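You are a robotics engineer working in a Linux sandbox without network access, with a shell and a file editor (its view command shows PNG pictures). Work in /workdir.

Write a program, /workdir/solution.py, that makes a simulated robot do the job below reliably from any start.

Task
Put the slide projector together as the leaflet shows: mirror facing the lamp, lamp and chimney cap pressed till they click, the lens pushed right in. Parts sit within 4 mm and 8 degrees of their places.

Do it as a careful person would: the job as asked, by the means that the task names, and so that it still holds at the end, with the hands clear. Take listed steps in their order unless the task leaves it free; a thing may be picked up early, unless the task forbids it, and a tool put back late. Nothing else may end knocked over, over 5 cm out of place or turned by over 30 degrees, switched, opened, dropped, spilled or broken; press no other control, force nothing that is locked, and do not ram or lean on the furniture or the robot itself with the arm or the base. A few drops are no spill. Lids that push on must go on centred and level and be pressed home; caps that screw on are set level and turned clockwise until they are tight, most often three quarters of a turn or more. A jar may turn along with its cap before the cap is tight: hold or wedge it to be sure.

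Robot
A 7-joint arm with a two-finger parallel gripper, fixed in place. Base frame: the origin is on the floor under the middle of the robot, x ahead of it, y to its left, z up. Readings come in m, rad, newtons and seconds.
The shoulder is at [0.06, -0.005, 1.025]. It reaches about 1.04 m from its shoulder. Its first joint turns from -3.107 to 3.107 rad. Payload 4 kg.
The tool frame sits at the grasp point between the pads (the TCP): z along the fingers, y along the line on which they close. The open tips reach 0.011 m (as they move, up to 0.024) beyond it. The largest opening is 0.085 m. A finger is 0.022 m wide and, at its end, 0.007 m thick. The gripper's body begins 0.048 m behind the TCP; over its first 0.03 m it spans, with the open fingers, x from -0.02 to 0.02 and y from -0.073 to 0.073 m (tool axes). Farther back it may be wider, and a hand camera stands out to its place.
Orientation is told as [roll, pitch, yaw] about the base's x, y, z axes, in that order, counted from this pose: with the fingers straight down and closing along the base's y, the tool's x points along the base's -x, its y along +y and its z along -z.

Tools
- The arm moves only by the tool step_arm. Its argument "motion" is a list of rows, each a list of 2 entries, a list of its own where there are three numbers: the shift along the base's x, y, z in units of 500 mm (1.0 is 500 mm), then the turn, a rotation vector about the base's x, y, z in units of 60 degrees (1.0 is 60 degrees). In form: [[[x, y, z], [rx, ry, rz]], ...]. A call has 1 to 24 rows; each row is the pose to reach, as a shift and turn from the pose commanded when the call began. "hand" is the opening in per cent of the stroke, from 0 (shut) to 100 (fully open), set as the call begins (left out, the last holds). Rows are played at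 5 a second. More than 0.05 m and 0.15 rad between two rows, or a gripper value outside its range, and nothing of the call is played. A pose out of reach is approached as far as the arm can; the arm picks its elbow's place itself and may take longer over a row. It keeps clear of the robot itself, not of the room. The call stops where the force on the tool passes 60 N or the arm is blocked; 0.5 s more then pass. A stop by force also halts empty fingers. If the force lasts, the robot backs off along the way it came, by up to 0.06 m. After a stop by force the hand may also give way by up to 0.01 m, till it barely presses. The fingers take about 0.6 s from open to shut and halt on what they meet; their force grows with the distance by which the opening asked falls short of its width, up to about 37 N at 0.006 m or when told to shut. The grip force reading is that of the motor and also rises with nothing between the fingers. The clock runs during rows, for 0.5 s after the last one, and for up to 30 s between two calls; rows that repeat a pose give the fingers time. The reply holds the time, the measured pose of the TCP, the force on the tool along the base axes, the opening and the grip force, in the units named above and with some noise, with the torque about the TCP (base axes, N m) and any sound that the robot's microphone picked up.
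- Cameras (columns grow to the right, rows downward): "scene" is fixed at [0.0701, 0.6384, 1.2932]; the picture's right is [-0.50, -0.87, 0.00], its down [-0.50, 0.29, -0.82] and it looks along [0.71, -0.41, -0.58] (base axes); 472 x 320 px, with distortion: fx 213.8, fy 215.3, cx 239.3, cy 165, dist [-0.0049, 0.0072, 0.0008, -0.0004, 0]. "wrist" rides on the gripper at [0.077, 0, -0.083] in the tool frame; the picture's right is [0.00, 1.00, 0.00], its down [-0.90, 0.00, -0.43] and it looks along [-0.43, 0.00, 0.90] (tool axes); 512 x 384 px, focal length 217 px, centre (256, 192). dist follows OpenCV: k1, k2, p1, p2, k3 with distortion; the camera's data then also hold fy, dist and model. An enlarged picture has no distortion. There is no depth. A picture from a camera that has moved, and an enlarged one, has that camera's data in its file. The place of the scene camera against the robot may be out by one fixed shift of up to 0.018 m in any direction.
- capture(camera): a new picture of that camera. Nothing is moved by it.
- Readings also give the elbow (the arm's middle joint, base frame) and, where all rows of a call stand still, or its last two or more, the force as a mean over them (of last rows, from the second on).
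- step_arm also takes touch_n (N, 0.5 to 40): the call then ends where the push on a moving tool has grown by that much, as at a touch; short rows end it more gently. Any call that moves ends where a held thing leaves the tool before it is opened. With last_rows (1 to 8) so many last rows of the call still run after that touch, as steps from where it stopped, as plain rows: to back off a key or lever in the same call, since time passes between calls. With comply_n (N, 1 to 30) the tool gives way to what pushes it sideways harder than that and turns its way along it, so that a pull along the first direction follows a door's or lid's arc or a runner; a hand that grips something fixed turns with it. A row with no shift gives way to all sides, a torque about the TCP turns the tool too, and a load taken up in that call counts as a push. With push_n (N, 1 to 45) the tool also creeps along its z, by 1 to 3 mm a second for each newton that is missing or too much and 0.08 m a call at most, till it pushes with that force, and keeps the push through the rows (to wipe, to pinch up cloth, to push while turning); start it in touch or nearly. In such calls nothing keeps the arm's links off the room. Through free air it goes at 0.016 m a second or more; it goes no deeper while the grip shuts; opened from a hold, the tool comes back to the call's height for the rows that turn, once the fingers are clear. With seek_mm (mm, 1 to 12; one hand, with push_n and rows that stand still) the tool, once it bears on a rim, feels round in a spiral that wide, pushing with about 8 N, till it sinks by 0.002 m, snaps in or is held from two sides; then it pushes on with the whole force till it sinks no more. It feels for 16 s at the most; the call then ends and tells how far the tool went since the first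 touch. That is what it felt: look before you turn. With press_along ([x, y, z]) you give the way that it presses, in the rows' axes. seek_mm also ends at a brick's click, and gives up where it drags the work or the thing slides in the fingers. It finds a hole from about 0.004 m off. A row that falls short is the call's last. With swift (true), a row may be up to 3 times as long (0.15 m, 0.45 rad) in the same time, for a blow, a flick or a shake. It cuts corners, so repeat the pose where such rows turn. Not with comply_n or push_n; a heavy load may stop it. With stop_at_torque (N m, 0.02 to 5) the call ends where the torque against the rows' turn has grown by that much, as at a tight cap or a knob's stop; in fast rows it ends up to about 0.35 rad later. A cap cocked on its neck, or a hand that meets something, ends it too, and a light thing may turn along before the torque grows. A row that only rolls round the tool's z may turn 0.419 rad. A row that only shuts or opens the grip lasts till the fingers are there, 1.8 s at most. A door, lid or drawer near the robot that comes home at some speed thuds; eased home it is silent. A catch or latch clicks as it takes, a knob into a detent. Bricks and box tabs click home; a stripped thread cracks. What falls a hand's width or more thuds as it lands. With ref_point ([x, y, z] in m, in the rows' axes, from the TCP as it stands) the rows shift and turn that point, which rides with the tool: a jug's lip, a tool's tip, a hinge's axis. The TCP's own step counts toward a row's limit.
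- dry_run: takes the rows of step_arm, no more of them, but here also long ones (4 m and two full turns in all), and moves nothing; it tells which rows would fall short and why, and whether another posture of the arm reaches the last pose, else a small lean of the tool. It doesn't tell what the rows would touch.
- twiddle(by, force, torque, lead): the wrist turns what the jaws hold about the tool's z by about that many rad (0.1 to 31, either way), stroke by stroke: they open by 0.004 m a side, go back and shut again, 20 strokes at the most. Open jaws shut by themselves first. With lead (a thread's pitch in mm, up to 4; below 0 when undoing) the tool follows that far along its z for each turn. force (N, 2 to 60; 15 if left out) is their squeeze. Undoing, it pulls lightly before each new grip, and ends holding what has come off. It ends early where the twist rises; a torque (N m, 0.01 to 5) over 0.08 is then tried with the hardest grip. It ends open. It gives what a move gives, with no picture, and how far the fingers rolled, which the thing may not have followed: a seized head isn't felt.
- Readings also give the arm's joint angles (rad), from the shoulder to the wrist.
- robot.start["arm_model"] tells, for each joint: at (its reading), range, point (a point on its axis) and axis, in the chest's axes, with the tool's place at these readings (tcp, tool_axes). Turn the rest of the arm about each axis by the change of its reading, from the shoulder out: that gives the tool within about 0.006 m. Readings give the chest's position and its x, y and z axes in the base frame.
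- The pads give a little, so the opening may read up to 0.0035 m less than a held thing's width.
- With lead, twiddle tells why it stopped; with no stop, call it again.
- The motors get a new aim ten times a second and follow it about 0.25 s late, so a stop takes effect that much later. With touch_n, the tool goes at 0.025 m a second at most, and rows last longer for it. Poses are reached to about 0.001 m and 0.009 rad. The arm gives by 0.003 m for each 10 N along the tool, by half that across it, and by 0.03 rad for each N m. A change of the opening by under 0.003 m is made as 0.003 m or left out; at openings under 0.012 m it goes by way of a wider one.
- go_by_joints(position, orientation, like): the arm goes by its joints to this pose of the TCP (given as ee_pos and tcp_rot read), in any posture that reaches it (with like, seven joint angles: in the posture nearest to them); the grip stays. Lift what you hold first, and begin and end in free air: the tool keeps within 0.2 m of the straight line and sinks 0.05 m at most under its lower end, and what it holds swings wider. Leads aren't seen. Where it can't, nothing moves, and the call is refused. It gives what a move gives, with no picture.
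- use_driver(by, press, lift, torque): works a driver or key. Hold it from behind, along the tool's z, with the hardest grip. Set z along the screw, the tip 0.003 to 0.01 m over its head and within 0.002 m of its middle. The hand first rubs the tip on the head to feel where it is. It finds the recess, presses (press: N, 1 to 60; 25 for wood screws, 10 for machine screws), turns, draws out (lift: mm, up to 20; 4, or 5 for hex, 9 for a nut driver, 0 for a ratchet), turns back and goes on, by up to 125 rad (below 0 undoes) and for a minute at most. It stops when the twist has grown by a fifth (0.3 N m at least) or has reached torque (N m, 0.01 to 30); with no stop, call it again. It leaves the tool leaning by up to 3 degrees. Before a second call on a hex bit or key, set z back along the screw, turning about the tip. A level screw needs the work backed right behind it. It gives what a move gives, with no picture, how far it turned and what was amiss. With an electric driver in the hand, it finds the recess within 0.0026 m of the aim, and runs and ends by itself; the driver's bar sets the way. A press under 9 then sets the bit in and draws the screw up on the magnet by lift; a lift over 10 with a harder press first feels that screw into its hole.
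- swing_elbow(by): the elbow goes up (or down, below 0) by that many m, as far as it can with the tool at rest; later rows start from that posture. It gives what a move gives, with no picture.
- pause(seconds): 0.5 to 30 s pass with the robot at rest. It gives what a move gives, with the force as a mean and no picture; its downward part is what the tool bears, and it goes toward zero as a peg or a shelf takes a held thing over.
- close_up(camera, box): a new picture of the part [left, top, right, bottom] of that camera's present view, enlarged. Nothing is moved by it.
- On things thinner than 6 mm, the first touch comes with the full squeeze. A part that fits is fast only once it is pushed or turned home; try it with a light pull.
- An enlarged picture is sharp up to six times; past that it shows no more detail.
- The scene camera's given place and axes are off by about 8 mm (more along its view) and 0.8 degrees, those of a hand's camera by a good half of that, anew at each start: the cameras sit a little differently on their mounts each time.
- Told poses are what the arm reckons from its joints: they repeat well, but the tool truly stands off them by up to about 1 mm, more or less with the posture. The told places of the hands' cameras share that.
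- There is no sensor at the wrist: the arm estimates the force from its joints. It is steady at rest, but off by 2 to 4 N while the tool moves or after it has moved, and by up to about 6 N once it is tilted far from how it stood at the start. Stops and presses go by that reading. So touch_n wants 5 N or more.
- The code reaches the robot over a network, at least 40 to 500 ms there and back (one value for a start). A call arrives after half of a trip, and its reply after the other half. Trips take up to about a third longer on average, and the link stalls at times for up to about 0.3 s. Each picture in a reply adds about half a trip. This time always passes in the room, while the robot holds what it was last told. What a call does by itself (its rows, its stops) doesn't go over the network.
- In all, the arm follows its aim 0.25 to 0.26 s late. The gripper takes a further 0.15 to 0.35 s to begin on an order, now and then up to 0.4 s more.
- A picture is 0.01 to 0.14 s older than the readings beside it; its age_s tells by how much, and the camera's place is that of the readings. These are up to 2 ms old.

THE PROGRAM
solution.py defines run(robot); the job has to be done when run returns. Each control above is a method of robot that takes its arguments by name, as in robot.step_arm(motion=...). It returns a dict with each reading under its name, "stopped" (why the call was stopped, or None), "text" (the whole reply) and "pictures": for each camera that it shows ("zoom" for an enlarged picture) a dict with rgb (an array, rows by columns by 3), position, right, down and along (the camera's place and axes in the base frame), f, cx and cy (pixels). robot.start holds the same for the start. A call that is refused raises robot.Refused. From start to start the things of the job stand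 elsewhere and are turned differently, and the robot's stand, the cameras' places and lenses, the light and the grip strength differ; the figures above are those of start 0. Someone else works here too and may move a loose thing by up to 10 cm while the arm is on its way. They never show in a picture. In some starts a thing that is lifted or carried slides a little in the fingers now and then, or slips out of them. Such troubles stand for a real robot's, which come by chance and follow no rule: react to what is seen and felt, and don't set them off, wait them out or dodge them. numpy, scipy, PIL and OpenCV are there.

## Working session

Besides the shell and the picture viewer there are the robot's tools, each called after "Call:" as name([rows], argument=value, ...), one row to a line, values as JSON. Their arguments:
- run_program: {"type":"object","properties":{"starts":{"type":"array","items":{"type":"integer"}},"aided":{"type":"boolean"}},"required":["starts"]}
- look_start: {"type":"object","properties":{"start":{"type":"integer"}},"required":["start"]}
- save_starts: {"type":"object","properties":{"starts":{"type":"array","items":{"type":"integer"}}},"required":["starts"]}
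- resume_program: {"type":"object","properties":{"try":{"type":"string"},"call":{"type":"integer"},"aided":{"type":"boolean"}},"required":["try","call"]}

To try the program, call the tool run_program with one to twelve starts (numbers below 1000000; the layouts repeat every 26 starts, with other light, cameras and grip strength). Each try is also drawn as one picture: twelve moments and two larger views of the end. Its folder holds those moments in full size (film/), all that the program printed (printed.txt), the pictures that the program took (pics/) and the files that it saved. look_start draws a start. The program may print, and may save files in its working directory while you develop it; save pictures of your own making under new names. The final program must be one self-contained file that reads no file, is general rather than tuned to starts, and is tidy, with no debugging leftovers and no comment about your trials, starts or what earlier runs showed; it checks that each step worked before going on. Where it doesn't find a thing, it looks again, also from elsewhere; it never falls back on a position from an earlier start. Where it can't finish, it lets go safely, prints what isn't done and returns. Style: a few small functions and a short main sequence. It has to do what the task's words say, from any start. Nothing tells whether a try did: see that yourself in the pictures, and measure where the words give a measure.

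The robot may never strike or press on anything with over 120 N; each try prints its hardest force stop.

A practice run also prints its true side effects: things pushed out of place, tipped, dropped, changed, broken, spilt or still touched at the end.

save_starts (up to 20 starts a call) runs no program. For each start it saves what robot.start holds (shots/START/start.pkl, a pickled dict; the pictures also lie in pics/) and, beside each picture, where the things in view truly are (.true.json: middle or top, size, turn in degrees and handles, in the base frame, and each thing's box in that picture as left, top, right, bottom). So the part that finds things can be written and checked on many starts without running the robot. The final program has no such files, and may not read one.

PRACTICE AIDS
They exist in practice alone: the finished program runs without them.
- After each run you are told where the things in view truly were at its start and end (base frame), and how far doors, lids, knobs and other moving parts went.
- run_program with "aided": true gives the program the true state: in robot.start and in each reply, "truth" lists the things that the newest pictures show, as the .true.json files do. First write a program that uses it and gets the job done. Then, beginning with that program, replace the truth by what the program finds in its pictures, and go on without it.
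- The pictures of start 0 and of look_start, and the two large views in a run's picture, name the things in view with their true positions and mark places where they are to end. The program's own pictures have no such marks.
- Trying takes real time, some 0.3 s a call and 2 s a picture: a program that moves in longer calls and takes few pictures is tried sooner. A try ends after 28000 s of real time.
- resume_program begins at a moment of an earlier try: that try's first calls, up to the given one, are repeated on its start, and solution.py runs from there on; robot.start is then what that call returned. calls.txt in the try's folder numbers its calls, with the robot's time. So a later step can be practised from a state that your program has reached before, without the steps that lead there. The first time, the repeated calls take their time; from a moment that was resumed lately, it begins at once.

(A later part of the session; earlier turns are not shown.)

```bash
cd /workdir; awk '/== first slide/{f=1} f' runs/033_start59/log.txt | cut -c1-210 | head -150
```

```text
== first slide  (717s real)
   plan first slide True (3, 0.525, array([ 0.,  0., -1.]), 'slide carrier', np.float64(0.53)) 0.3s
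   pick
  #207 465.2s 12 [ 554.4 -223.1  914. ] [   0.    0. -170.] F [ 1.2 -1.2  0.3] w 26.1 J [-0.6  0.7 -0.3  1.3  0.2  1.1  0.5]
  #208 pic
      fit 0.52 [ 0.1  0.3 -0.   0.  -0.   0.1] 580 base
    seen base err [-0.3  0.6  0.5] yaw -0.2 tilt 0.1/0 0.5s
      fit 0.54 [ 0.1  0.5  0.  -0.  -0.   0. ] 532 slide block
    seen slide block err [ 0.2  0.1 -4.5] yaw -0.0 tilt 0.1/0 0.3s
      fit 0.54 [-0.  0.  0. -0. -0.  0.] 532 slide block
    seen slide block err [ 0.2  0.1 -4.5] yaw -0.0 tilt 0.1/0 0.3s
      fit 0.68 [-0.4  0.6  0.   0.5  0.5  0.5] 74 first slide
    seen first slide err [-0.2  0.7 -0.4] yaw 0.4 tilt 0.6/0 0.1s
  #209 467.9s 2 hand=19.9 [ 554.3 -223.   913.9] [   0.    0. -170.] F [ 1.2 -1.3  0.4] w 16.8 J [-0.6  0.7 -0.3  1.3  0.2  1.1  0.5]
  #210 471.8s 3 touch_n=14 [ 554.5 -222.2  835.4] [  -0.   -0. -169.] F [-0.5 -0.8  1.1] w 16.8 J [-0.6  0.8 -0.2  1.4  0.2  1.   0.5]
  #211 pic
      fit 0.64 [-0.3 -0.1  0.   0.   0.   0. ] 429 slide block
    seen slide block err [-0.1 -0.  -4.5] yaw 0.0 tilt 0.1/0 0.3s
      fit 0.72 [-0.1 -0.1  0.  -0.   0.2 -0.4] 74 first slide
    seen first slide err [-0.6  0.6 -0.4] yaw 0.1 tilt 0.7/0 0.1s
  #212 474.3s 3 touch_n=10 [ 554.7 -222.5  805.4] [  -1.   -1. -170.] F [ 1.2 -1.8  2.1] w 16.8 J [-0.6  0.8 -0.2  1.4  0.2  0.9  0.5]
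  #213 475.6s 2 hand=0.0 [ 554.7 -222.7  805.5] [  -1.   -1. -170.] F [ 1.3 -2.2  2.3] w 2.6 J [-0.6  0.8 -0.2  1.4  0.2  0.9  0.4]
  #214 477.2s 5 [ 554.9 -222.4  829.1] [  -1.   -1. -170.] F [ 3.1 -1.2  0.2] w 2.6 J [-0.6  0.8 -0.2  1.4  0.2  1.   0.5]
   /pick 
   put
  #215 480.1s 11 [575.7 -38.2 950.9] [   0.    0. -180.] F [ 0.7 -0.7  1.1] w 2.6 J [-0.2  0.6 -0.2  1.4  0.1  1.2 -0. ]
  #216 pic
      fit 0.57 [-0.1 -0.3 -0.   0.   0.  -0.2] 700 base
    seen base err [-0.4  0.3  0.5] yaw -0.3 tilt 0.1/0 0.6s
      fit 0.63 [ 0.1  0.4  0.  -0.   0.  -0. ] 586 slide block
    seen slide block err [ 0.   0.4 -4.5] yaw 0.0 tilt 0.1/0 0.3s
      fit 0.58 [-0. -0. -0.  0.  0.  0.] 700 base
    seen base err [-0.4  0.3  0.5] yaw -0.3 tilt 0.1/0 0.6s
      fit 0.60 [ 0.3  0.4 -0.   0.3  0.  -0.1] 135 slide carrier
    seen slide carrier err [0.3 0.3 0.1] yaw 0.4 tilt 0.3/0 0.2s
      fit 0.52 [ 1.6  0.3  0.  -0.2  0.9  0.1] 52 first slide
    hold first slide slid [ 1.8  0.2 -0.3] err [-0.5  0.   0.3] -0.3] yaw 0.4 tilt 1.3/1
  #217 485.8s 3 touch_n=14 [575.4 -39.9 880.5] [  -0.   -1. -180.] F [ 1.2 -0.8  0.7] w 2.6 J [-0.2  0.7 -0.2  1.5  0.2  1.  -0. ]
  #218 pic
      fit 0.62 [ 2.2  0.3 -1.6 -0.2  0.7  0.1] 107 first slide
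    hold first slide slid [ 1.8  0.8 -0.7] err [ 0.1 -0.7 -0.9]  0.9] yaw 0.4 tilt 0.2/0
      fit 0.51 [ 0.   0.1 -0.  -0.  -0.  -0.1] 492 base
    seen base err [-0.4  0.4  0.5] yaw -0.4 tilt 0.1/0 0.5s
      fit 0.63 [ 0.  -0.1  0.   0.  -0.1 -0. ] 103 slide carrier
    seen slide carrier err [0.2 0.4 0.1] yaw 0.3 tilt 0.4/0 0.2s
  #219 488.0s 2 touch_n=8 [574.  -39.8 871. ] [  -1.   -0. -180.] F [ 1.5 -2.2  0. ] w 2.6 J [-0.2  0.7 -0.2  1.5  0.2  1.  -0. ]
   insert
  #220 489.2s 2 touch_n=7 [574.2 -39.7 867.4] [  -1.   -0. -180.] F [ 0.9 -1.4  0.3] w 2.6 J [-0.2  0.7 -0.2  1.5  0.2  1.  -0. ] stopped in row 1: the force on the tool changed by as much as was asked; the com
  #221 495.0s 2 push_n=10 seek_mm=4 [575.9 -39.9 830.5] [  -0.   -0. -180.] F [0.6 1.2 1.1] w 2.6 J [-0.2  0.7 -0.2  1.5  0.2  0.9 -0. ] the tool went since the first touch: [0.0016, -0.0002, -0.037] stopped in
  #222 497.2s 8 [576.1 -40.  881.9] [  -0.   -0. -180.] F [-0.2 -2.6 -2.3] w 2.6 J [-0.2  0.7 -0.2  1.5  0.2  1.  -0. ]
  !! TROUBLE the first slide does not go in
  PRINT Trouble: the first slide does not go in
   recover
  #223 498.1s 2 hand=0.0 [575.9 -40.  881.6] [  -0.   -0. -180.] F [-0.3 -2.6 -2.3] w 2.6 J [-0.2  0.7 -0.2  1.5  0.2  1.  -0. ]
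  #224 499.5s 4 [575.8 -40.5 989.7] [  -0.   -0. -180.] F [-0.8 -0.5 -0.5] w 2.6 J [-0.2  0.6 -0.2  1.3  0.1  1.3 -0. ]
  #225 500.9s 4 [ 509.2  -35.2 1074.8] [   0.   -0. -180.] F [-0.2  0.2  0.3] w 2.6 J [-0.2  0.4 -0.2  1.3  0.1  1.5  0. ]
   survey
  #226 502.7s go_by_joints [ 481.6 -248.2 1126.2] [ -0.  20. 150.] F [ 0.4  1.3 -0.5] w 2.6 J [-0.6  0.2 -0.1  1.5  0.   1.1 -0. ]
  #227 503.7s 2 [ 482.3 -246.4 1125. ] [ -0.  20. 150.] F [-1.2  0.7  0.7] w 2.6 J [-0.6  0.2 -0.1  1.5  0.   1.1 -0. ]
  #228 pic
  #229 505.5s 5 [ 619.7 -172.9 1138.4] [ -0.  32. 162.] F [ 0.4 -2.   1.4] w 2.6 J [-0.4  0.3 -0.2  1.4  0.1  0.9 -0.1]
  #230 pic
  #231 508.2s 10 [ 620.4  174.2 1138.4] [  -0.   32. -163.] F [ 0.  -3.2  1.9] w 2.6 J [-0.   0.3 -0.4  1.4  0.2  0.9 -0.1]
  #232 pic
  #233 509.8s 5 [ 481.6  248.4 1125. ] [   0.   20. -150.] F [ 0.4 -1.6  0. ] w 2.6 J [ 0.1  0.2 -0.5  1.5  0.1  1.2 -0.1]
  #234 pic
   /survey 
    find base 0 True 0.36 level err [0.1 0.6 0.4] yaw -0.3 tilt 0.1/0 0.9s
    find leaflet 0 True 0.66 level  0.3s
    find slide block 0 True 0.29 level err [ 0.6  0.8 -4.5] yaw -0.1 tilt 0.1/0 0.4s
    find optics block 0 True 0.32 level err [ 0.6 -0.4 -0.6] yaw 0.5 tilt 0.0/0 0.3s
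   /recover 
== first slide  (803s real)
   plan first slide True (2.6, 0, array([-0., -0., -1.]), 'slide carrier', np.float64(0.01)) 0.0s
   put
  #235 515.5s 10 [574.6 -39.9 949.1] [  -0.    0. -180.] F [-0.4  0.   1. ] w 2.6 J [-0.2  0.6 -0.3  1.4  0.2  1.2 -0. ]
  #236 pic
      fit 0.59 [-0.3  0.  -0.   0.   0.  -0.1] 710 base
    seen base err [-0.2  0.6  0.4] yaw -0.4 tilt 0.1/0 0.6s
      fit 0.60 [-0.3 -0.2  0.  -0.   0.   0.1] 560 slide block
    seen slide block err [ 0.3  0.6 -4.5] yaw 0.0 tilt 0.1/0 0.3s
      fit 0.59 [-0. -0. -0.  0.  0.  0.] 705 base
    seen base err [-0.2  0.6  0.4] yaw -0.4 tilt 0.1/0 0.6s
      fit 0.59 [ 0.1  0.1 -0.  -0.1  0.1  0.1] 147 slide carrier
    seen slide carrier err [0.5 0.7 0. ] yaw 0.3 tilt 0.3/0 0.2s
      fit 0.56 [ 0.1 -0.1 -0.2  0.2 -0.1  0.1] 52 first slide
    hold first slide slid [-1.2  0.7  0.8] err [ 1.3 -0.8 -1. ]  1. ] yaw 0.3 tilt 0.6/0
  #237 521.2s 3 touch_n=14 [574.6 -38.7 878.3] [   0.   -0. -180.] F [ 0.4 -1.3  3.4] w 2.6 J [-0.2  0.7 -0.2  1.5  0.2  1.  -0.1]
  #238 pic
      fit 0.62 [-0.1  0.  -0.1  0.  -0.2  0. ] 107 first slide
    hold first slide slid [-0.2  0.6  0.9] err [ 0.2 -0.5 -1. ]  1. ] yaw 0.4 tilt 0.2/0
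      fit 0.51 [-0.3 -0.3 -0.  -0.  -0.  -0. ] 483 base
    seen base err [-0.5  0.3  0.4] yaw -0.4 tilt 0.1/0 0.6s
      fit 0.63 [ 0.  -0.   0.   0.  -0.1 -0.1] 104 slide carrier
    seen slide carrier err [0.2 0.3 0. ] yaw 0.2 tilt 0.4/0 0.2s
  #239 523.4s 2 touch_n=8 [573.8 -39.  870.7] [  -0.   -0. -180.] F [-0.7 -1.1  1.4] w 2.6 J [-0.2  0.7 -0.2  1.5  0.2  1.  -0.1]
   insert
  #240 524.6s 2 touch_n=7 [574.3 -39.4 867.2] [  -0.    0. -180.] F [ 2.1 -1.   1.9] w 2.6 J [-0.2  0.7 -0.2  1.5  0.2  1.  -0.1] stopped in row 1: the force on the tool changed by as much as was asked; the com
  #241 544.2s 2 push_n=10 seek_mm=4 [575.2 -40.5 829.7] [   0.   -0. -180.] F [ 4.9 -5.   9.1] w 2.6 J [-0.2  0.7 -0.2  1.5  0.2  0.9 -0.1] the tool went since the first touch: [-0.0001, -0.0012, -0.0003]
  #242 546.3s 8 [571.4 -39.1 877.4] [  -0.   -1. -180.] F [ 0.7 -1.3  0.3] w 2.6 J [-0.2  0.7 -0.2  1.5  0.2  1.  -0. ]
  !! TROUBLE the first slide does not go in
  PRINT Trouble: the first slide does not go in
   recover
  #243 547.3s 2 hand=0.0 [571.4 -39.2 877.2] [  -0.   -1. -180.] F [ 0.7 -1.3  0.2] w 2.6 J [-0.2  0.7 -0.2  1.5  0.2  1.  -0. ]
  #244 548.7s 4 [571.8 -39.2 989.5] [  -0.   -1. -180.] F [ 0.4 -2.7 -1. ] w 2.6 J [-0.2  0.6 -0.2  1.3  0.1  1.3 -0. ]
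  #245 550.1s 4 [ 508.   -34.1 1075.1] [   0.   -0. -180.] F [ 0.1 -0.9  0.1] w 2.6 J [-0.2  0.4 -0.2  1.3  0.1  1.5  0. ]
   survey
  #246 552.0s go_by_joints [ 473.9 -248.6 1119.3] [ -0.  20. 149.] F [ 0.8 -1.6  0.1] w 2.6 J [-0.6  0.2 -0.   1.5  0.   1.1  0. ]
  #247 552.9s 2 [ 473.2 -248.1 1118.2] [ -0.  20. 149.] F [ 0.3 -1.5  0.3] w 2.6 J [-0.6  0.2 -0.   1.5  0.   1.1 -0. ]
  #248 pic
  #249 554.8s 6 [ 620.4 -166.1 1129.9] [ -0.  32. 163.] F [-1.  -3.2 -1. ] w 2.6 J [-0.4  0.3 -0.2  1.4  0.1  0.9 -0.1]
  #250 pic
  #251 557.5s 10 [ 613.3  178.8 1149.3] [  -0.   32. -162.] F [ 0.3 -2.9 -0.2] w 2.6 J [ 0.   0.3 -0.4  1.4  0.2  1.  -0.1]
  #252 pic
  #253 559.1s 5 [ 472.2  239.2 1117.3] [   0.   20. -150.] F [ 1.  -2.3 -0.1] w 2.6 J [ 0.1  0.2 -0.5  1.5  0.1  1.1 -0.1]
  #254 pic
   /survey 
    find base 0 True 0.32 level err [-0.   0.2  0.3] yaw -0.3 tilt 0.1/0 0.9s
    find leaflet 0 True 0.64 level  0.3s
    find slide block 0 True 0.29 level err [ 0.4  0.6 -4.5] yaw -0.0 tilt 0.1/0 0.4s
    find optics block 0 True 0.32 level err [ 0.6 -0.4 -0.6] yaw 0.5 tilt 0.0/0 0.3s
   /recover 
== first slide  (913s real)
   plan first slide True (2.6, 0, array([-0., -0., -1.]), 'slide carrier', np.float64(0.19)) 0.0s
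   put
  #255 564.8s 10 [574.6 -39.3 948.9] [   0.    0. -180.] F [-0.3 -1.   0.5] w 2.6 J [-0.2  0.6 -0.3  1.4  0.1  1.2 -0. ]
  #256 pic
      fit 0.56 [-0.2  0.1 -0.   0.   0.  -0. ] 708 base
    seen base err [-0.2  0.3  0.3] yaw -0.4 tilt 0.1/0 0.6s
      fit 0.62 [-0.2 -0.1  0.  -0.   0.  -0. ] 567 slide block
    seen slide block err [ 0.2  0.5 -4.5] yaw -0.0 tilt 0.1/0 0.3s
      fit 0.56 [-0.  0. -0.  0.  0. -0.] 708 base
    seen base err [-0.2  0.3  0.3] yaw -0.4 tilt 0.1/0 0.6s
      fit 0.30 [-0.  -0.1 -0.   0.2 -0.   0.1] 140 slide carrier
    seen slide carrier err [22.5  0.2 -7.1] yaw 0.4 tilt 0.5/32 0.2s
      fit 0.48 [ 0.7 -0.1 -1.4  0.3  0.5  0.1] 52 first slide
    hold first slide slid [-0.8 -0.   0.7] err [ 1.3 -0.  -2.1]  2.1] yaw 0.1 tilt 0.9/1
  #257 570.0s 3 touch_n=14 [578.6 -39.2 902.3] [   0.    1. -180.] F [ 1.1 -0.5  0.6] w 2.6 J [-0.2  0.6 -0.2  1.5  0.2  1.1 -0. ] stopped in row 2: the force on the tool changed by as much as was asked; the co
  !! TROUBLE the arm stopped: stopped in row 2: the force on the tool changed by as much as was asked; the commanded pose now lies on the row's line, as far along as the tool got
  PRINT Trouble: the arm stopped: stopped in row 2: the force on the tool changed by as much as was asked; the commanded pose now lies on the row's line, as far along as the tool got
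   recover
  #258 571.0s 2 hand=0.0 [578.7 -39.1 902.3] [   0.    1. -180.] F [ 1.1 -0.5  0.6] w 2.6 J [-0.2  0.6 -0.2  1.5  0.2  1.1 -0. ]
  #259 573.4s 8 [ 555.7 -222.8  948.5] [  -1.   -1. -170.] F [-0.3 -0.8  0.1] w 2.6 J [-0.6  0.7 -0.2  1.3  0.2  1.3  0.5]
  #260 577.1s 3 touch_n=14 [ 554.5 -222.   875.5] [  -0.   -1. -170.] F [ 1.4 -1.7  3.3] w 2.6 J [-0.6  0.7 -0.2  1.4  0.2  1.1  0.5]
  #261 580.3s 3 touch_n=6 [ 555.7 -222.3  820.8] [  -0.   -0. -170.] F [-0.3 -1.2  1.6] w 2.6 J [-0.6  0.8 -0.2  1.4  0.2  0.9  0.4] stopped in row 2: the force on the tool changed by as much as was asked; the 
  #262 581.5s 2 hand=19.5 [ 555.  -222.8  821.2] [  -0.   -0. -170.] F [ 0.6 -1.4  0.5] w 16.8 J [-0.6  0.8 -0.2  1.4  0.2  0.9  0.4]
  #263 583.0s 5 [ 555.  -222.3  861.4] [  -0.   -0. -170.] F [-0.3  0.8 -0.9] w 16.8 J [-0.6  0.7 -0.2  1.4  0.2  1.   0.5]
  #264 584.4s 4 [ 554.8 -222.6  954.6] [  -0.   -0. -170.] F [ 0.3 -1.4 -1. ] w 16.8 J [-0.6  0.6 -0.3  1.3  0.2  1.3  0.5]
  #265 586.0s 5 [ 470.1 -183.9 1074.7] [   0.    0. -170.] F [2.  0.1 1.1] w 16.8 J [-0.6  0.3 -0.3  1.4  0.1  1.4  0.5]
   survey
```

View /workdir/runs/033_start59/film.png

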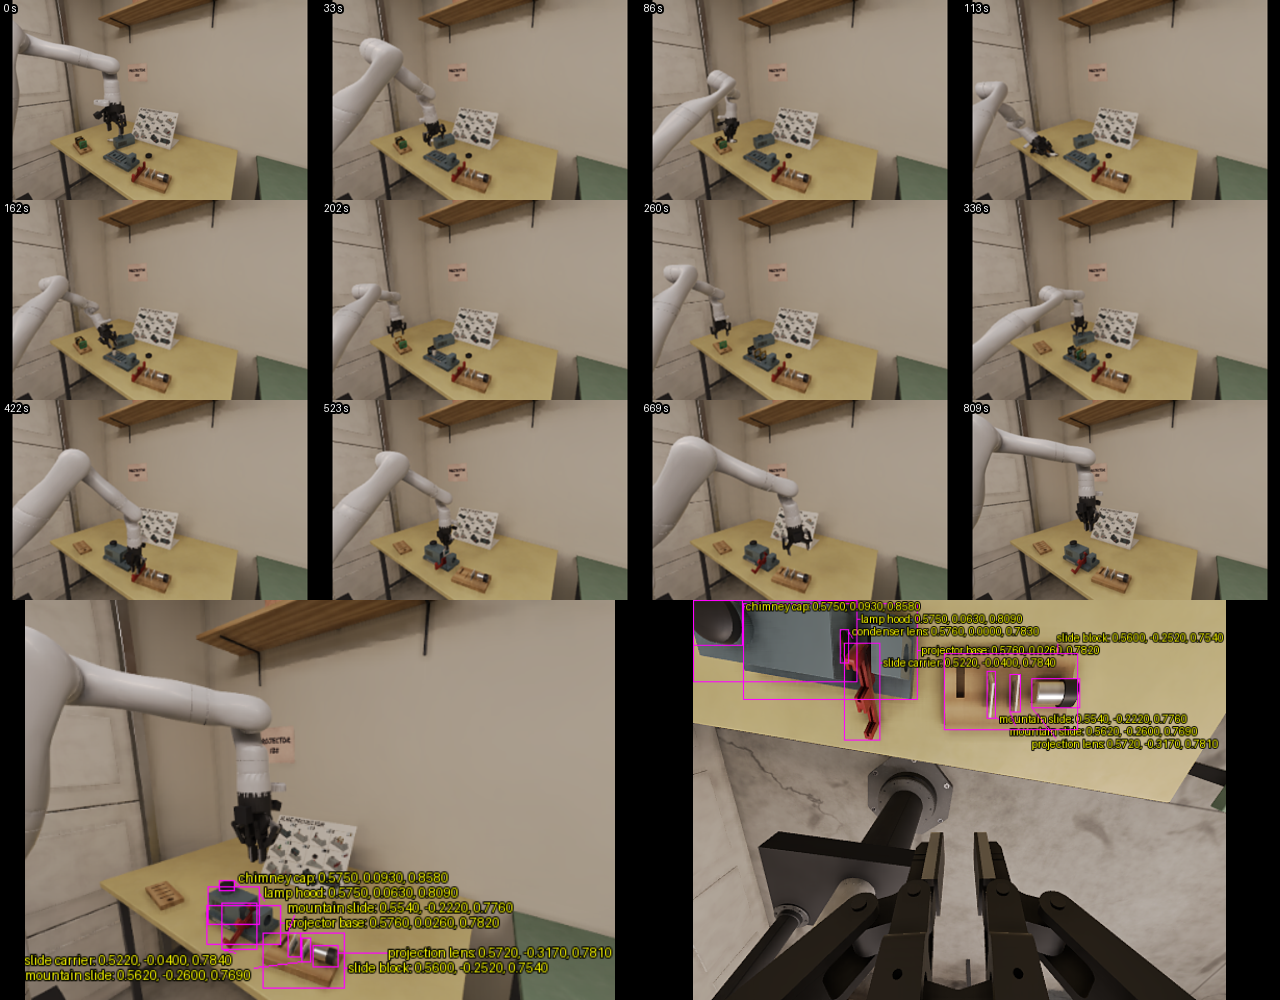

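```bash
cd /workdir; awk '/== first slide/{f=1} f' runs/033_start53/log.txt | grep -v "fit \|seen base\|seen slide b\|seen optics\| pic$" | sed 's/J \[[^]]*\]//' | cut -c1-230 | head -90
```

```text
== first slide  (806s real)
   plan first slide True (3, 0.525, array([ 0.,  0., -1.]), 'slide carrier', np.float64(0.86)) 0.4s
   pick
  #245 537.3s 13 [639.7 -96.8 913.1] [   0.    0. -158.] F [-0.1  0.3 -1.2] w 25.9 
    seen first slide err [-0.1 -0.1 -0.2] yaw -0.3 tilt 0.2/0 0.1s
  #247 540.1s 2 hand=19.9 [639.7 -97.  913.1] [   0.    0. -158.] F [ 0.   0.  -1.2] w 16.6 
  #248 544.0s 3 touch_n=14 [639.2 -96.9 835. ] [   0.    0. -158.] F [-0.6 -1.3  0.6] w 16.6 
    seen first slide err [-0.2 -0.2 -0.2] yaw -0.4 tilt 0.1/0 0.1s
  #250 546.6s 3 touch_n=10 [639.  -97.1 805.6] [   0.    0. -158.] F [0.9 0.7 0. ] w 16.6 
  #251 548.0s 2 hand=0.0 [639.1 -97.  805.8] [   0.    0. -158.] F [1.  0.8 0.2] w 3.0 
  #252 549.4s 5 [639.3 -96.5 830.4] [   0.    0. -158.] F [-0.8 -0.6 -2.4] w 0.0  stopped in row 5: the held thing left the tool; the commanded pose is now the measured one
  !! TROUBLE the arm stopped: stopped in row 5: the held thing left the tool; the commanded pose is now the measured one
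  PRINT Trouble: the arm stopped: stopped in row 5: the held thing left the tool; the commanded pose is now the measured one
   recover
  #253 550.4s 2 hand=0.0 [639.3 -96.5 830.3] [   0.    0. -158.] F [-1.2 -0.4 -2. ] w 0.0 
  #254 552.0s 5 [639.1 -96.4 954.8] [   0.    0. -158.] F [-1.6 -0.6  0.2] w 0.0 
  #255 553.8s 6 [ 503.6  -74.1 1075.3] [   0.    0. -158.] F [ 0.  -1.6  0.6] w 0.0 
   survey
  #256 555.6s 2 hand=100.0 [ 503.9  -74.  1074.8] [   0.    0. -158.] F [ 0.5 -1.   0. ] w 84.7 
  #257 558.0s go_by_joints [ 482.4 -248.  1126.4] [  0.  20. 149.] F [-0.7 -2.6 -0.7] w 84.7 
  #258 559.0s 2 [ 482.6 -247.7 1126.2] [  0.  20. 150.] F [-0.8 -2.7 -0.7] w 84.7 
  #260 560.9s 5 [ 619.4 -172.9 1139.3] [ -0.  32. 163.] F [ 2.1 -2.7 -1.1] w 84.7 
  #262 563.8s 10 [ 619.5  174.1 1139.1] [   0.   32. -163.] F [ 0.1 -3.3 -0.2] w 84.7 
  #264 565.5s 5 [ 481.6  248.2 1125.3] [   0.   20. -150.] F [-0.9 -0.9 -0.7] w 84.7 
   /survey 
    find base 0 True 0.32 level err [-0.1 -0.6  0.3] yaw 0.1 tilt 0.1/0 1.2s
    find leaflet 0 True 0.64 level  0.3s
    find slide block 0 True 0.34 level err [ 0.2 -0.3 -4.3] yaw -0.4 tilt 0.0/0 0.5s
    find optics block 0 True 0.27 level err [ 0.6 -0.3 -0.4] yaw -0.2 tilt 0.0/0 0.2s
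  #266 573.4s 18 [615.2 -92.5 928.9] [-10.   2.  90.] F [ 0.  -2.1 -0.9] w 84.7 
  #268 576.5s 11 [615.8 -92.7 928.7] [  0.  10. 171.] F [ 0.9 -2.  -1.4] w 84.7 
  #270 579.5s 11 [615.  -92.3 928.8] [  10.    2. -109.] F [ 0.5 -0.9 -1.2] w 84.7 
    find first slide 1 True 0.42 slide block err [ 0.2  0.1 -0.1] yaw -0.4 tilt 0.5/1 11.4s
   /recover 
== first slide  (888s real)
   plan first slide True (3, 0.525, array([ 0.,  0., -1.]), 'slide carrier', np.float64(0.85)) 0.3s
   pick
  #272 593.9s 9 [638.7 -95.7 900.8] [   1.   -0. -158.] F [ 1.1 -0.2  1. ] w 84.7 
    seen first slide err [ 0.1  0.4 -0.1] yaw -0.2 tilt 0.5/1 0.1s
  #274 597.1s 2 hand=19.9 [638.6 -95.8 901.1] [   1.   -0. -158.] F [ 1.2 -0.4  1. ] w 16.3 
  #275 600.5s 3 touch_n=14 [638.8 -95.9 835.7] [   1.   -0. -158.] F [ 0.  -0.8  0.2] w 16.3 
    seen first slide err [-0.   0.4 -0.1] yaw -0.2 tilt 0.6/1 0.1s
  #277 603.1s 3 touch_n=10 [639.1 -96.4 805.8] [   1.   -0. -158.] F [-1.6 -0.8  0.2] w 16.3 
  #278 604.5s 2 hand=0.0 [639.1 -96.4 806. ] [   1.   -0. -158.] F [-1.5 -0.9  0.1] w 3.0 
  #279 606.1s 5 [639.  -96.6 830.3] [   1.   -0. -158.] F [-0.8 -2.2 -2.5] w 3.0 
   /pick 
   put
  #280 610.5s 18 [738.5 120.5 951.3] [  5.  -1. -69.] F [-0.3 -0.4 -1.9] w 3.0 
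    seen slide carrier err [ 0.6  0.3 -0.3] yaw 0.3 tilt 0.3/0 0.2s
    hold first slide slid [-0.5 -0.4  5.7] err [ 1.9 -0.2 -2. ]  2. ] yaw 0.6 tilt 4.7/5
  #282 616.3s 3 touch_n=14 [738.9 119.9 883.7] [  0.   0. -69.] F [ 0.  -0.8 -0.6] w 3.0 
    hold first slide slid [-0.8 -0.7  5.9] err [ 2.2  0.2 -2.4]  2.4] yaw 0.6 tilt 0.2/1
    seen slide carrier err [ 0.4 -0.  -0.3] yaw 0.2 tilt 0.3/0 0.1s
  #284 618.5s 2 touch_n=8 [739.3 118.8 875.4] [  0.   0. -69.] F [-0.4 -1.1  0.2] w 3.0 
   insert
  #285 619.7s 2 touch_n=7 [739.3 119.3 873.8] [  0.   0. -69.] F [1.  0.4 1.2] w 3.0  stopped in row 1: the force on the tool changed by as much as was asked; the commanded pose now lies on the row's line, as far along as the tool
  #286 628.2s 2 push_n=10 seek_mm=4 [737.3 121.9 836.8] [  0.   1. -70.] F [-0.6  1.3  1.4] w 3.0  the tool went since the first touch: [-0.0026, 0.0019, -0.0373] stopped in row 2: it sank and bears again, or is held from two side
  #287 630.4s 8 [737.6 121.6 886.4] [  0.   1. -70.] F [ 1.4  0.5 -2.5] w 3.0 
  !! TROUBLE the first slide does not go in
  PRINT Trouble: the first slide does not go in
   recover
  #288 631.4s 2 hand=0.0 [737.6 121.6 886.2] [  0.   1. -70.] F [ 1.3  0.3 -2.7] w 3.0 
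  #289 632.9s 4 [737.3 122.  994.6] [  5.   0. -69.] F [ 0.7  0.  -2.6] w 3.0 
  #290 635.0s 8 [ 502.2   79.5 1074.2] [  0.   0. -70.] F [ 0.1  0.8 -0.5] w 0.0  heard: thud, thud stopped in row 8: the held thing left the tool; the commanded pose is now the measured one
  !! TROUBLE the arm stopped: stopped in row 8: the held thing left the tool; the commanded pose is now the measured one
  PRINT Trouble: the arm stopped: stopped in row 8: the held thing left the tool; the commanded pose is now the measured one
   recover
  #291 636.0s 2 hand=0.0 [ 502.2   79.5 1074.3] [  0.   0. -70.] F [ 0.   0.3 -0.8] w 0.0 
  #292 637.0s 2 [ 502.2   79.5 1074.2] [  0.   0. -70.] F [-0.2  0.1 -1. ] w 0.0 
  #293 638.0s 2 [ 502.2   79.5 1074.2] [  0.   0. -70.] F [-0.1  0.1 -1.1] w 0.0 
   survey
  #294 639.8s 2 hand=100.0 [ 502.2   79.5 1074.2] [  0.   0. -70.] F [ 0.1  0.2 -0.8] w 85.1 
  #295 644.9s go_by_joints [ 474.4 -228.8 1104.1] [ -0.  20. 151.] F [ 2.8 -0.4 -1.2] w 85.1 
  #296 645.9s 2 [ 474.1 -227.8 1102.9] [ -0.  20. 151.] F [ 2.2 -1.7 -0.7] w 85.1 
  #298 647.6s 5 [ 608.1 -194.5 1155.3] [  0.  32. 160.] F [ 1.8 -1.9 -1.2] w 85.1 
  #300 650.7s 11 [ 629.5  166.2 1137.6] [   0.   32. -164.] F [-0.3 -3.4  0.7] w 85.1 
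  #302 652.6s 6 [ 486.4  247.1 1139.2] [   0.   20. -150.] F [ 0.4 -1.2  1.2] w 85.1 
   /survey 
    find base 0 True 0.33 level err [-0.2 -0.6  0.2] yaw 0.0 tilt 0.1/0 1.1s
    find leaflet 0 True 0.66 level  0.3s
    find slide block 0 True 0.34 level err [ 0.  -0.4 -4.3] yaw -0.4 tilt 0.0/0 0.5s
    find optics block 0 True 0.25 level err [ 0.5  0.1 -0.4] yaw -0.2 tilt 0.0/0 0.2s
  #304 659.7s 15 [476.5  75.9 928.8] [-10.   2. 110.] F [ 0.7  0.  -0.1] w 85.1 
  #306 662.8s 11 [476.8  76.4 929.1] [   0.   10. -170.] F [ 1.7 -1.5  0. ] w 85.1 
  #308 665.8s 11 [478.   76.3 929. ] [ 10.   2. -89.] F [-2.1 -0.2 -0.5] w 85.1 
    find first slide 1 True 0.18 level err [ -1.4   1.6 -10.5] yaw 65.1 tilt 90.1/70 9.7s
   /recover 
== first slide  (997s real)
   plan first slide True None 0.1s
   draw_base_nearer
```

```bash
cd /workdir; for s in 033_start62 033_start57 033_start55 033_start69; do echo "#### $s"; awk '/== first slide/{f=1} /== lens/{f=0} f' runs/$s/log.txt | grep -A4 -B3 "^   insert" | grep -v "fit \|seen base\|seen slide b\|seen optics\| pic$" | sed 's/J \[[^]]*\]//' | cut -c1-200; done; cat src/b_models.py
```

```text
#### 033_start62
    seen slide carrier err [ 0.1 -0.  -0.4] yaw -0.7 tilt 0.4/0 0.1s
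  #220 544.0s 2 touch_n=8 [510.6 105.7 871.4] [  0.   0. 162.] F [-2.   0.7  0.5] w 2.8 
   insert
  #221 545.4s 2 touch_n=7 [511.3 106.1 866.5] [  0.   0. 162.] F [-1.1 -0.8  0.7] w 2.8  stopped in row 1: the force on the tool changed by as much as was asked; the commanded pose now lies on the row
  #222 549.3s 2 push_n=10 seek_mm=4 [511.1 105.6 830. ] [  0.   0. 162.] F [-0.3 -0.8  2.4] w 2.8  the tool went since the first touch: [-0.0002, -0.0006, -0.0361] stopped in row 2: it sank and bears 
  #223 551.7s 8 [511.2 105.7 883.2] [  0.   0. 162.] F [-1.5 -0.5 -2.5] w 2.8 
  !! TROUBLE the first slide does not go in
--
    seen slide carrier err [ 0.5 -0.5 -0.4] yaw -0.7 tilt 0.4/0 0.1s
  #240 583.3s 2 touch_n=8 [511.1 105.4 876.6] [  0.   2. 162.] F [0.2 0.  1.6] w 2.8 
   insert
  #241 585.5s 2 touch_n=7 [511.3 104.9 845. ] [  0.   2. 162.] F [-1.4 -0.7  0.6] w 2.8 
   /insert [0.4 9.  0.2]
  #242 587.1s 2 hand=19.7 [511.4 105.  845.2] [  0.   2. 162.] F [-1.4 -0.6  0.7] w 16.8 
  #243 588.9s 5 [511.5 105.3 885.3] [  0.   2. 162.] F [-0.9 -0.6 -1.9] w 16.8 
--
    seen slide carrier err [ 0.1  0.6 -0.4] yaw -0.6 tilt 0.8/0 0.2s
  #257 619.7s 2 touch_n=8 [450.3 123.9 860.2] [ -1.   1. 162.] F [-1.2 -0.9  2.1] w 2.8 
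   insert
  #258 621.9s 2 touch_n=7 [450.7 123.9 830.4] [ -1.   1. 162.] F [-1.2 -0.4  1.3] w 2.8 
   /insert [ 0.3 10.1  0.2]
  #259 623.4s 2 hand=19.7 [450.7 123.8 830.5] [ -1.   1. 162.] F [-1.2 -0.4  1.3] w 16.8 
  #260 625.2s 5 [451.1 123.9 871. ] [ -1.   1. 162.] F [-1.5 -0.8 -1.1] w 16.8 
#### 033_start57
    seen slide carrier err [-0.9 -0.6 -0.2] yaw -0.4 tilt 0.1/0 0.2s
  #207 454.8s 2 touch_n=8 [654.9  -2.1 864.3] [   0.   -0. -169.] F [ 0.1 -0.4  1.5] w 50.0 
   insert
  #208 456.1s 2 touch_n=7 [656.2  -2.2 860.5] [   0.   -0. -169.] F [-0.5 -2.2  0.2] w 50.0  stopped in row 1: the force on the tool changed by as much as was asked; the commanded pose now lies on the
  #209 475.3s 2 push_n=10 seek_mm=4 [657.5  -2.1 827.6] [  -1.    1. -169.] F [0.7 8.4 5.7] w 50.0  the tool went since the first touch: [0.001, -0.0009, 0.0007]
   /insert [2.9 3.1 1.4]
  #210 477.1s 2 hand=75.0 [657.4  -2.1 827.6] [  -1.    1. -169.] F [-0.6  0.2 -0.8] w 63.7 
--
    seen slide carrier err [-0.5 -0.3 -0.2] yaw 0.2 tilt 0.2/0 0.2s
  #225 507.2s 2 touch_n=8 [666.9 -63.7 860.5] [  0.  -1. -79.] F [-0.1 -1.7  0.1] w 2.8 
   insert
  #226 509.2s 2 touch_n=7 [667.4 -63.1 831. ] [  0.  -1. -79.] F [ 0.2 -1.1  1.5] w 2.8 
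   /insert [ 0.3 10.   0.1]
  #227 510.6s 2 hand=19.7 [667.5 -63.1 831.1] [  0.  -1. -79.] F [ 0.3 -1.6  1.7] w 16.8 
  #228 512.1s 5 [667.  -63.8 871.6] [  1.  -1. -79.] F [-2.1  1.6  1.4] w 16.8 
#### 033_start55
    seen slide carrier err [-0.7 -0.1  0. ] yaw 0.4 tilt 0.2/0 0.1s
  #200 456.7s 2 touch_n=8 [556.1  -3.6 871.4] [ 0. -1. 81.] F [-0.8  1.2  0.2] w 2.8 
   insert
  #201 458.7s 2 touch_n=7 [556.5  -4.3 841.9] [ 0. -1. 81.] F [0.1 1.2 0.7] w 2.8 
   /insert [ 0.4 10.2  0.3]
  #202 460.3s 2 hand=19.7 [556.3  -3.6 842.3] [ 0. -1. 81.] F [-0.4  2.5  2.6] w 16.8 
  #203 462.0s 5 [556.2  -3.8 881.8] [ 0. -1. 81.] F [-0.5  2.6  0.4] w 16.8 
--
    seen slide carrier err [-0.7 -0.2  0.1] yaw -0.1 tilt 0.6/0 0.2s
  #217 493.3s 2 touch_n=8 [566.1  58.6 860.6] [ 0. -1. 81.] F [-0.1  2.1  1.4] w 2.8 
   insert
  #218 495.4s 2 touch_n=7 [566.1  58.  830.6] [ 0. -1. 81.] F [-0.3  1.2 -0.5] w 2.8 
   /insert [0.4 9.8 0.3]
  #219 496.8s 2 hand=19.7 [566.1  58.  830.8] [ 0. -1. 81.] F [-0.5  1.7  0.1] w 16.8 
  #220 498.5s 5 [566.5  58.1 870.7] [ 0. -1. 81.] F [-0.6  1.6  0.2] w 16.8 
#### 033_start69
    seen slide carrier err [ 0.4  1.3 -0.5] yaw -0.1 tilt 0.3/0 0.1s
  #233 501.5s 2 touch_n=8 [731.5  58.3 877. ] [   0.   -1. -103.] F [-1.   0.2  0.6] w 2.8 
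   insert
  #234 503.4s 2 touch_n=7 [731.6  58.5 846.9] [   0.   -1. -103.] F [ 0.8 -0.1  0.9] w 2.8 
   /insert [0.2 9.9 0.2]
  #235 504.8s 2 hand=18.8 [731.6  58.6 847. ] [   0.   -1. -103.] F [ 0.1 -0.1  0.8] w 16.0 
  #236 506.4s 5 [731.3  58.6 887.5] [   0.   -1. -103.] F [ 0.9 -1.6 -1.1] w 16.0 
--
    seen slide carrier err [ 0.2  0.1 -0.4] yaw -0.0 tilt 0.4/0 0.2s
  #250 533.2s 2 touch_n=8 [717.7  -2.4 861.1] [   0.   -0. -103.] F [ 1.  -0.9 -0.2] w 2.8 
   insert
  #251 535.2s 2 touch_n=7 [717.7  -2.6 830.4] [   0.   -0. -103.] F [0.4 0.3 3.5] w 2.8 
   /insert [ 0.2 10.   0.1]
  #252 536.6s 2 hand=19.7 [717.6  -2.6 830.1] [   0.   -0. -103.] F [-0.4  0.7  3.4] w 16.8 
  #253 538.1s 5 [717.4  -2.  869.8] [   0.   -0. -103.] F [ 0.5  0.2 -2.2] w 16.8 


# ---------------------------------------------------------------- the kit and the gripper

TABLE = 740.0
DECK = 23.2  # the top of the projector's base


def plate(colour, sides=(-1, 1)):
    """A frame with a round glass that shows on these sides."""
    return Shape(box(colour, span(7.7), span(49.3), (0, 70.3)),
                 rims=[bore((side * 3.85, 0, 45.9), 20.1, side * X) for side in sides])


MIRROR, CONDENSER, FILTER = plate(BLACK, [1]), plate(GOLD), plate(GREEN)
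BASE = Shape(
    box(SLATE, span(250), span(103.8), (2, DECK)),
    box(SLATE, (85.4, 124.7), span(51.2), (DECK, 83)),
    *[box(STEEL, (-112, 39), span(5.7, y), (DECK, 29)) for y in (-33.7, 33.7)],
    rims=[*[slot(span(8.9, x), span(50.9), DECK) for x in (-100, -30, -2, 26)],
          slot(span(13.1, 66), span(51.2), DECK), bore((-66, 0, DECK), 11.3, Z),
          bore((85.4, 0, 53.3), 16.7, -X), bore((124.7, 0, 53.3), 16.9, X)])
HOOD = Shape(box(SLATE, span(158.3), span(79.7), (0, 69.3)),
             lathe(SLATE, (20.1, 69.3), (20.1, 89.4), x=-29.6),
             rims=[bore((-29.6, 0, 89.4), 17, Z), bore((79.2, 0, 29.8), 19.8, X)])
CARRIER = Shape(box(RED, span(11.9), span(50, 31), (0, 16)),
                box(RED, span(11.9), span(125.2), (16, 28.6)),
                *[box(RED, span(11.9), y, (28.6, 57.4)) for y in ((-62.6, -50.1), span(24), (50.1, 62.6))])
LAMP = Shape(lathe(STEEL, (9.5, 0), (11, 1.5), (11, 20)),
             lathe(WHITE, (11.3, 20), (12.5, 23), (12.5, 60)),
             lathe(BLACK, (12.5, 60), (11.8, 65.5), (4.9, 71)))
CAP = Shape(lathe(BLACK, (16, 0), (16, 7.5)), lathe(BLACK, (23.9, 7.5), (23.9, 18.4), (16, 23)))
LENS = Shape(lathe(STEEL, (14.2, 0), (16, 2), (16, 38.2)), lathe(BLACK, (19.7, 38.2), (19.7, 57.3)))
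SLIDE = Shape(box(WHITE, span(3), span(49.6), (0, 49.5)))
OPTICS_BLOCK = Shape(box(WOOD, span(199.2), span(79.7), (0, 19.6)), rims=[bore((77.8, 0, 19.6), 11.4, Z)])
SLIDE_BLOCK = Shape(box(WOOD, span(199.9), span(110.1), (0, 19.4)))
LEAFLET = Shape(placed(turned(Y, 26.5), box(WHITE, (0, 3), span(421), (0, 297))))
LEAFLET_ROOM = placed(turned(Y, 26.5), box(ANY, (-8, 12), span(450), (-5, 310)))

DOWN = pose(turn=np.diag([-1.0, 1.0, -1.0]))  # the tool with its fingers straight down
FULL_OPENING = 85.3


def tip_depth(opening):
    """How far the fingertips reach beyond the TCP."""
    return np.sqrt(57.5 ** 2 - (opening / 2 - 5.7) ** 2) - 33


def pad_marks():
    """The pale sides of the two open pads, by which the camera finds its place on the hand."""
    tip, half = tip_depth(FULL_OPENING), FULL_OPENING / 2
    sides = [box(ANY, (10.9, 11), (k * (half + 1.45), k * (half + 6.6)), (tip - 36.9, tip - 3)) for k in (-1, 1)]
    return Shape(*sides, rims=[line((-10.8, y, tip - 36), (-10.8, y, tip - 3), X, X) for y in (-half, half)])


@lru_cache(maxsize=None)
def gripper(opening):
    """The fingers and the palm, in the tool frame."""
    tip, half = tip_depth(opening), opening / 2
    fingers = [(11, 0, 7, 0, 37.5), (11, 7, 13, 7, 38), (13.5, 2, 20, 38, 45), (13.5, 2, 33, 45, 60)]
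    solids = [box(BLACK, span(2 * x), (side * (half + y0), side * (half + y1)), (tip - z0, tip - z1))
              for x, y0, y1, z0, z1 in fingers for side in (-1, 1)]
    link, spread_by = box(BLACK, span(39), span(14), (0, 64)), np.arcsin((half - 5.7) / 57.5)
    links = [placed(pose((0, side * 12.7, -78), -side * spread_by * X), link) for side in (-1, 1)]
    return Shape(*solids, *links, box(BLACK, span(39), span(150), (-48, -90)))


@lru_cache(maxsize=None)
def hand(opening):
    """The gripper, and the wrist and the camera with room to spare, in the tool frame."""
    return Shape(*gripper(opening).solids,
                 lathe(BLACK, (53, -370), (51, -125), (46, -84)),
                 box(BLACK, (-62, -37), span(44), (-72, -140)),
                 box(BLACK, (40, 75), span(30), (-100, -135)),
                 box(BLACK, (40, 96), span(100), (-128, -200)),
                 placed(pose((77, 0, -83)) @ turned(Y, -25.5), box(BLACK, span(40), span(40), (3, -44))))
```

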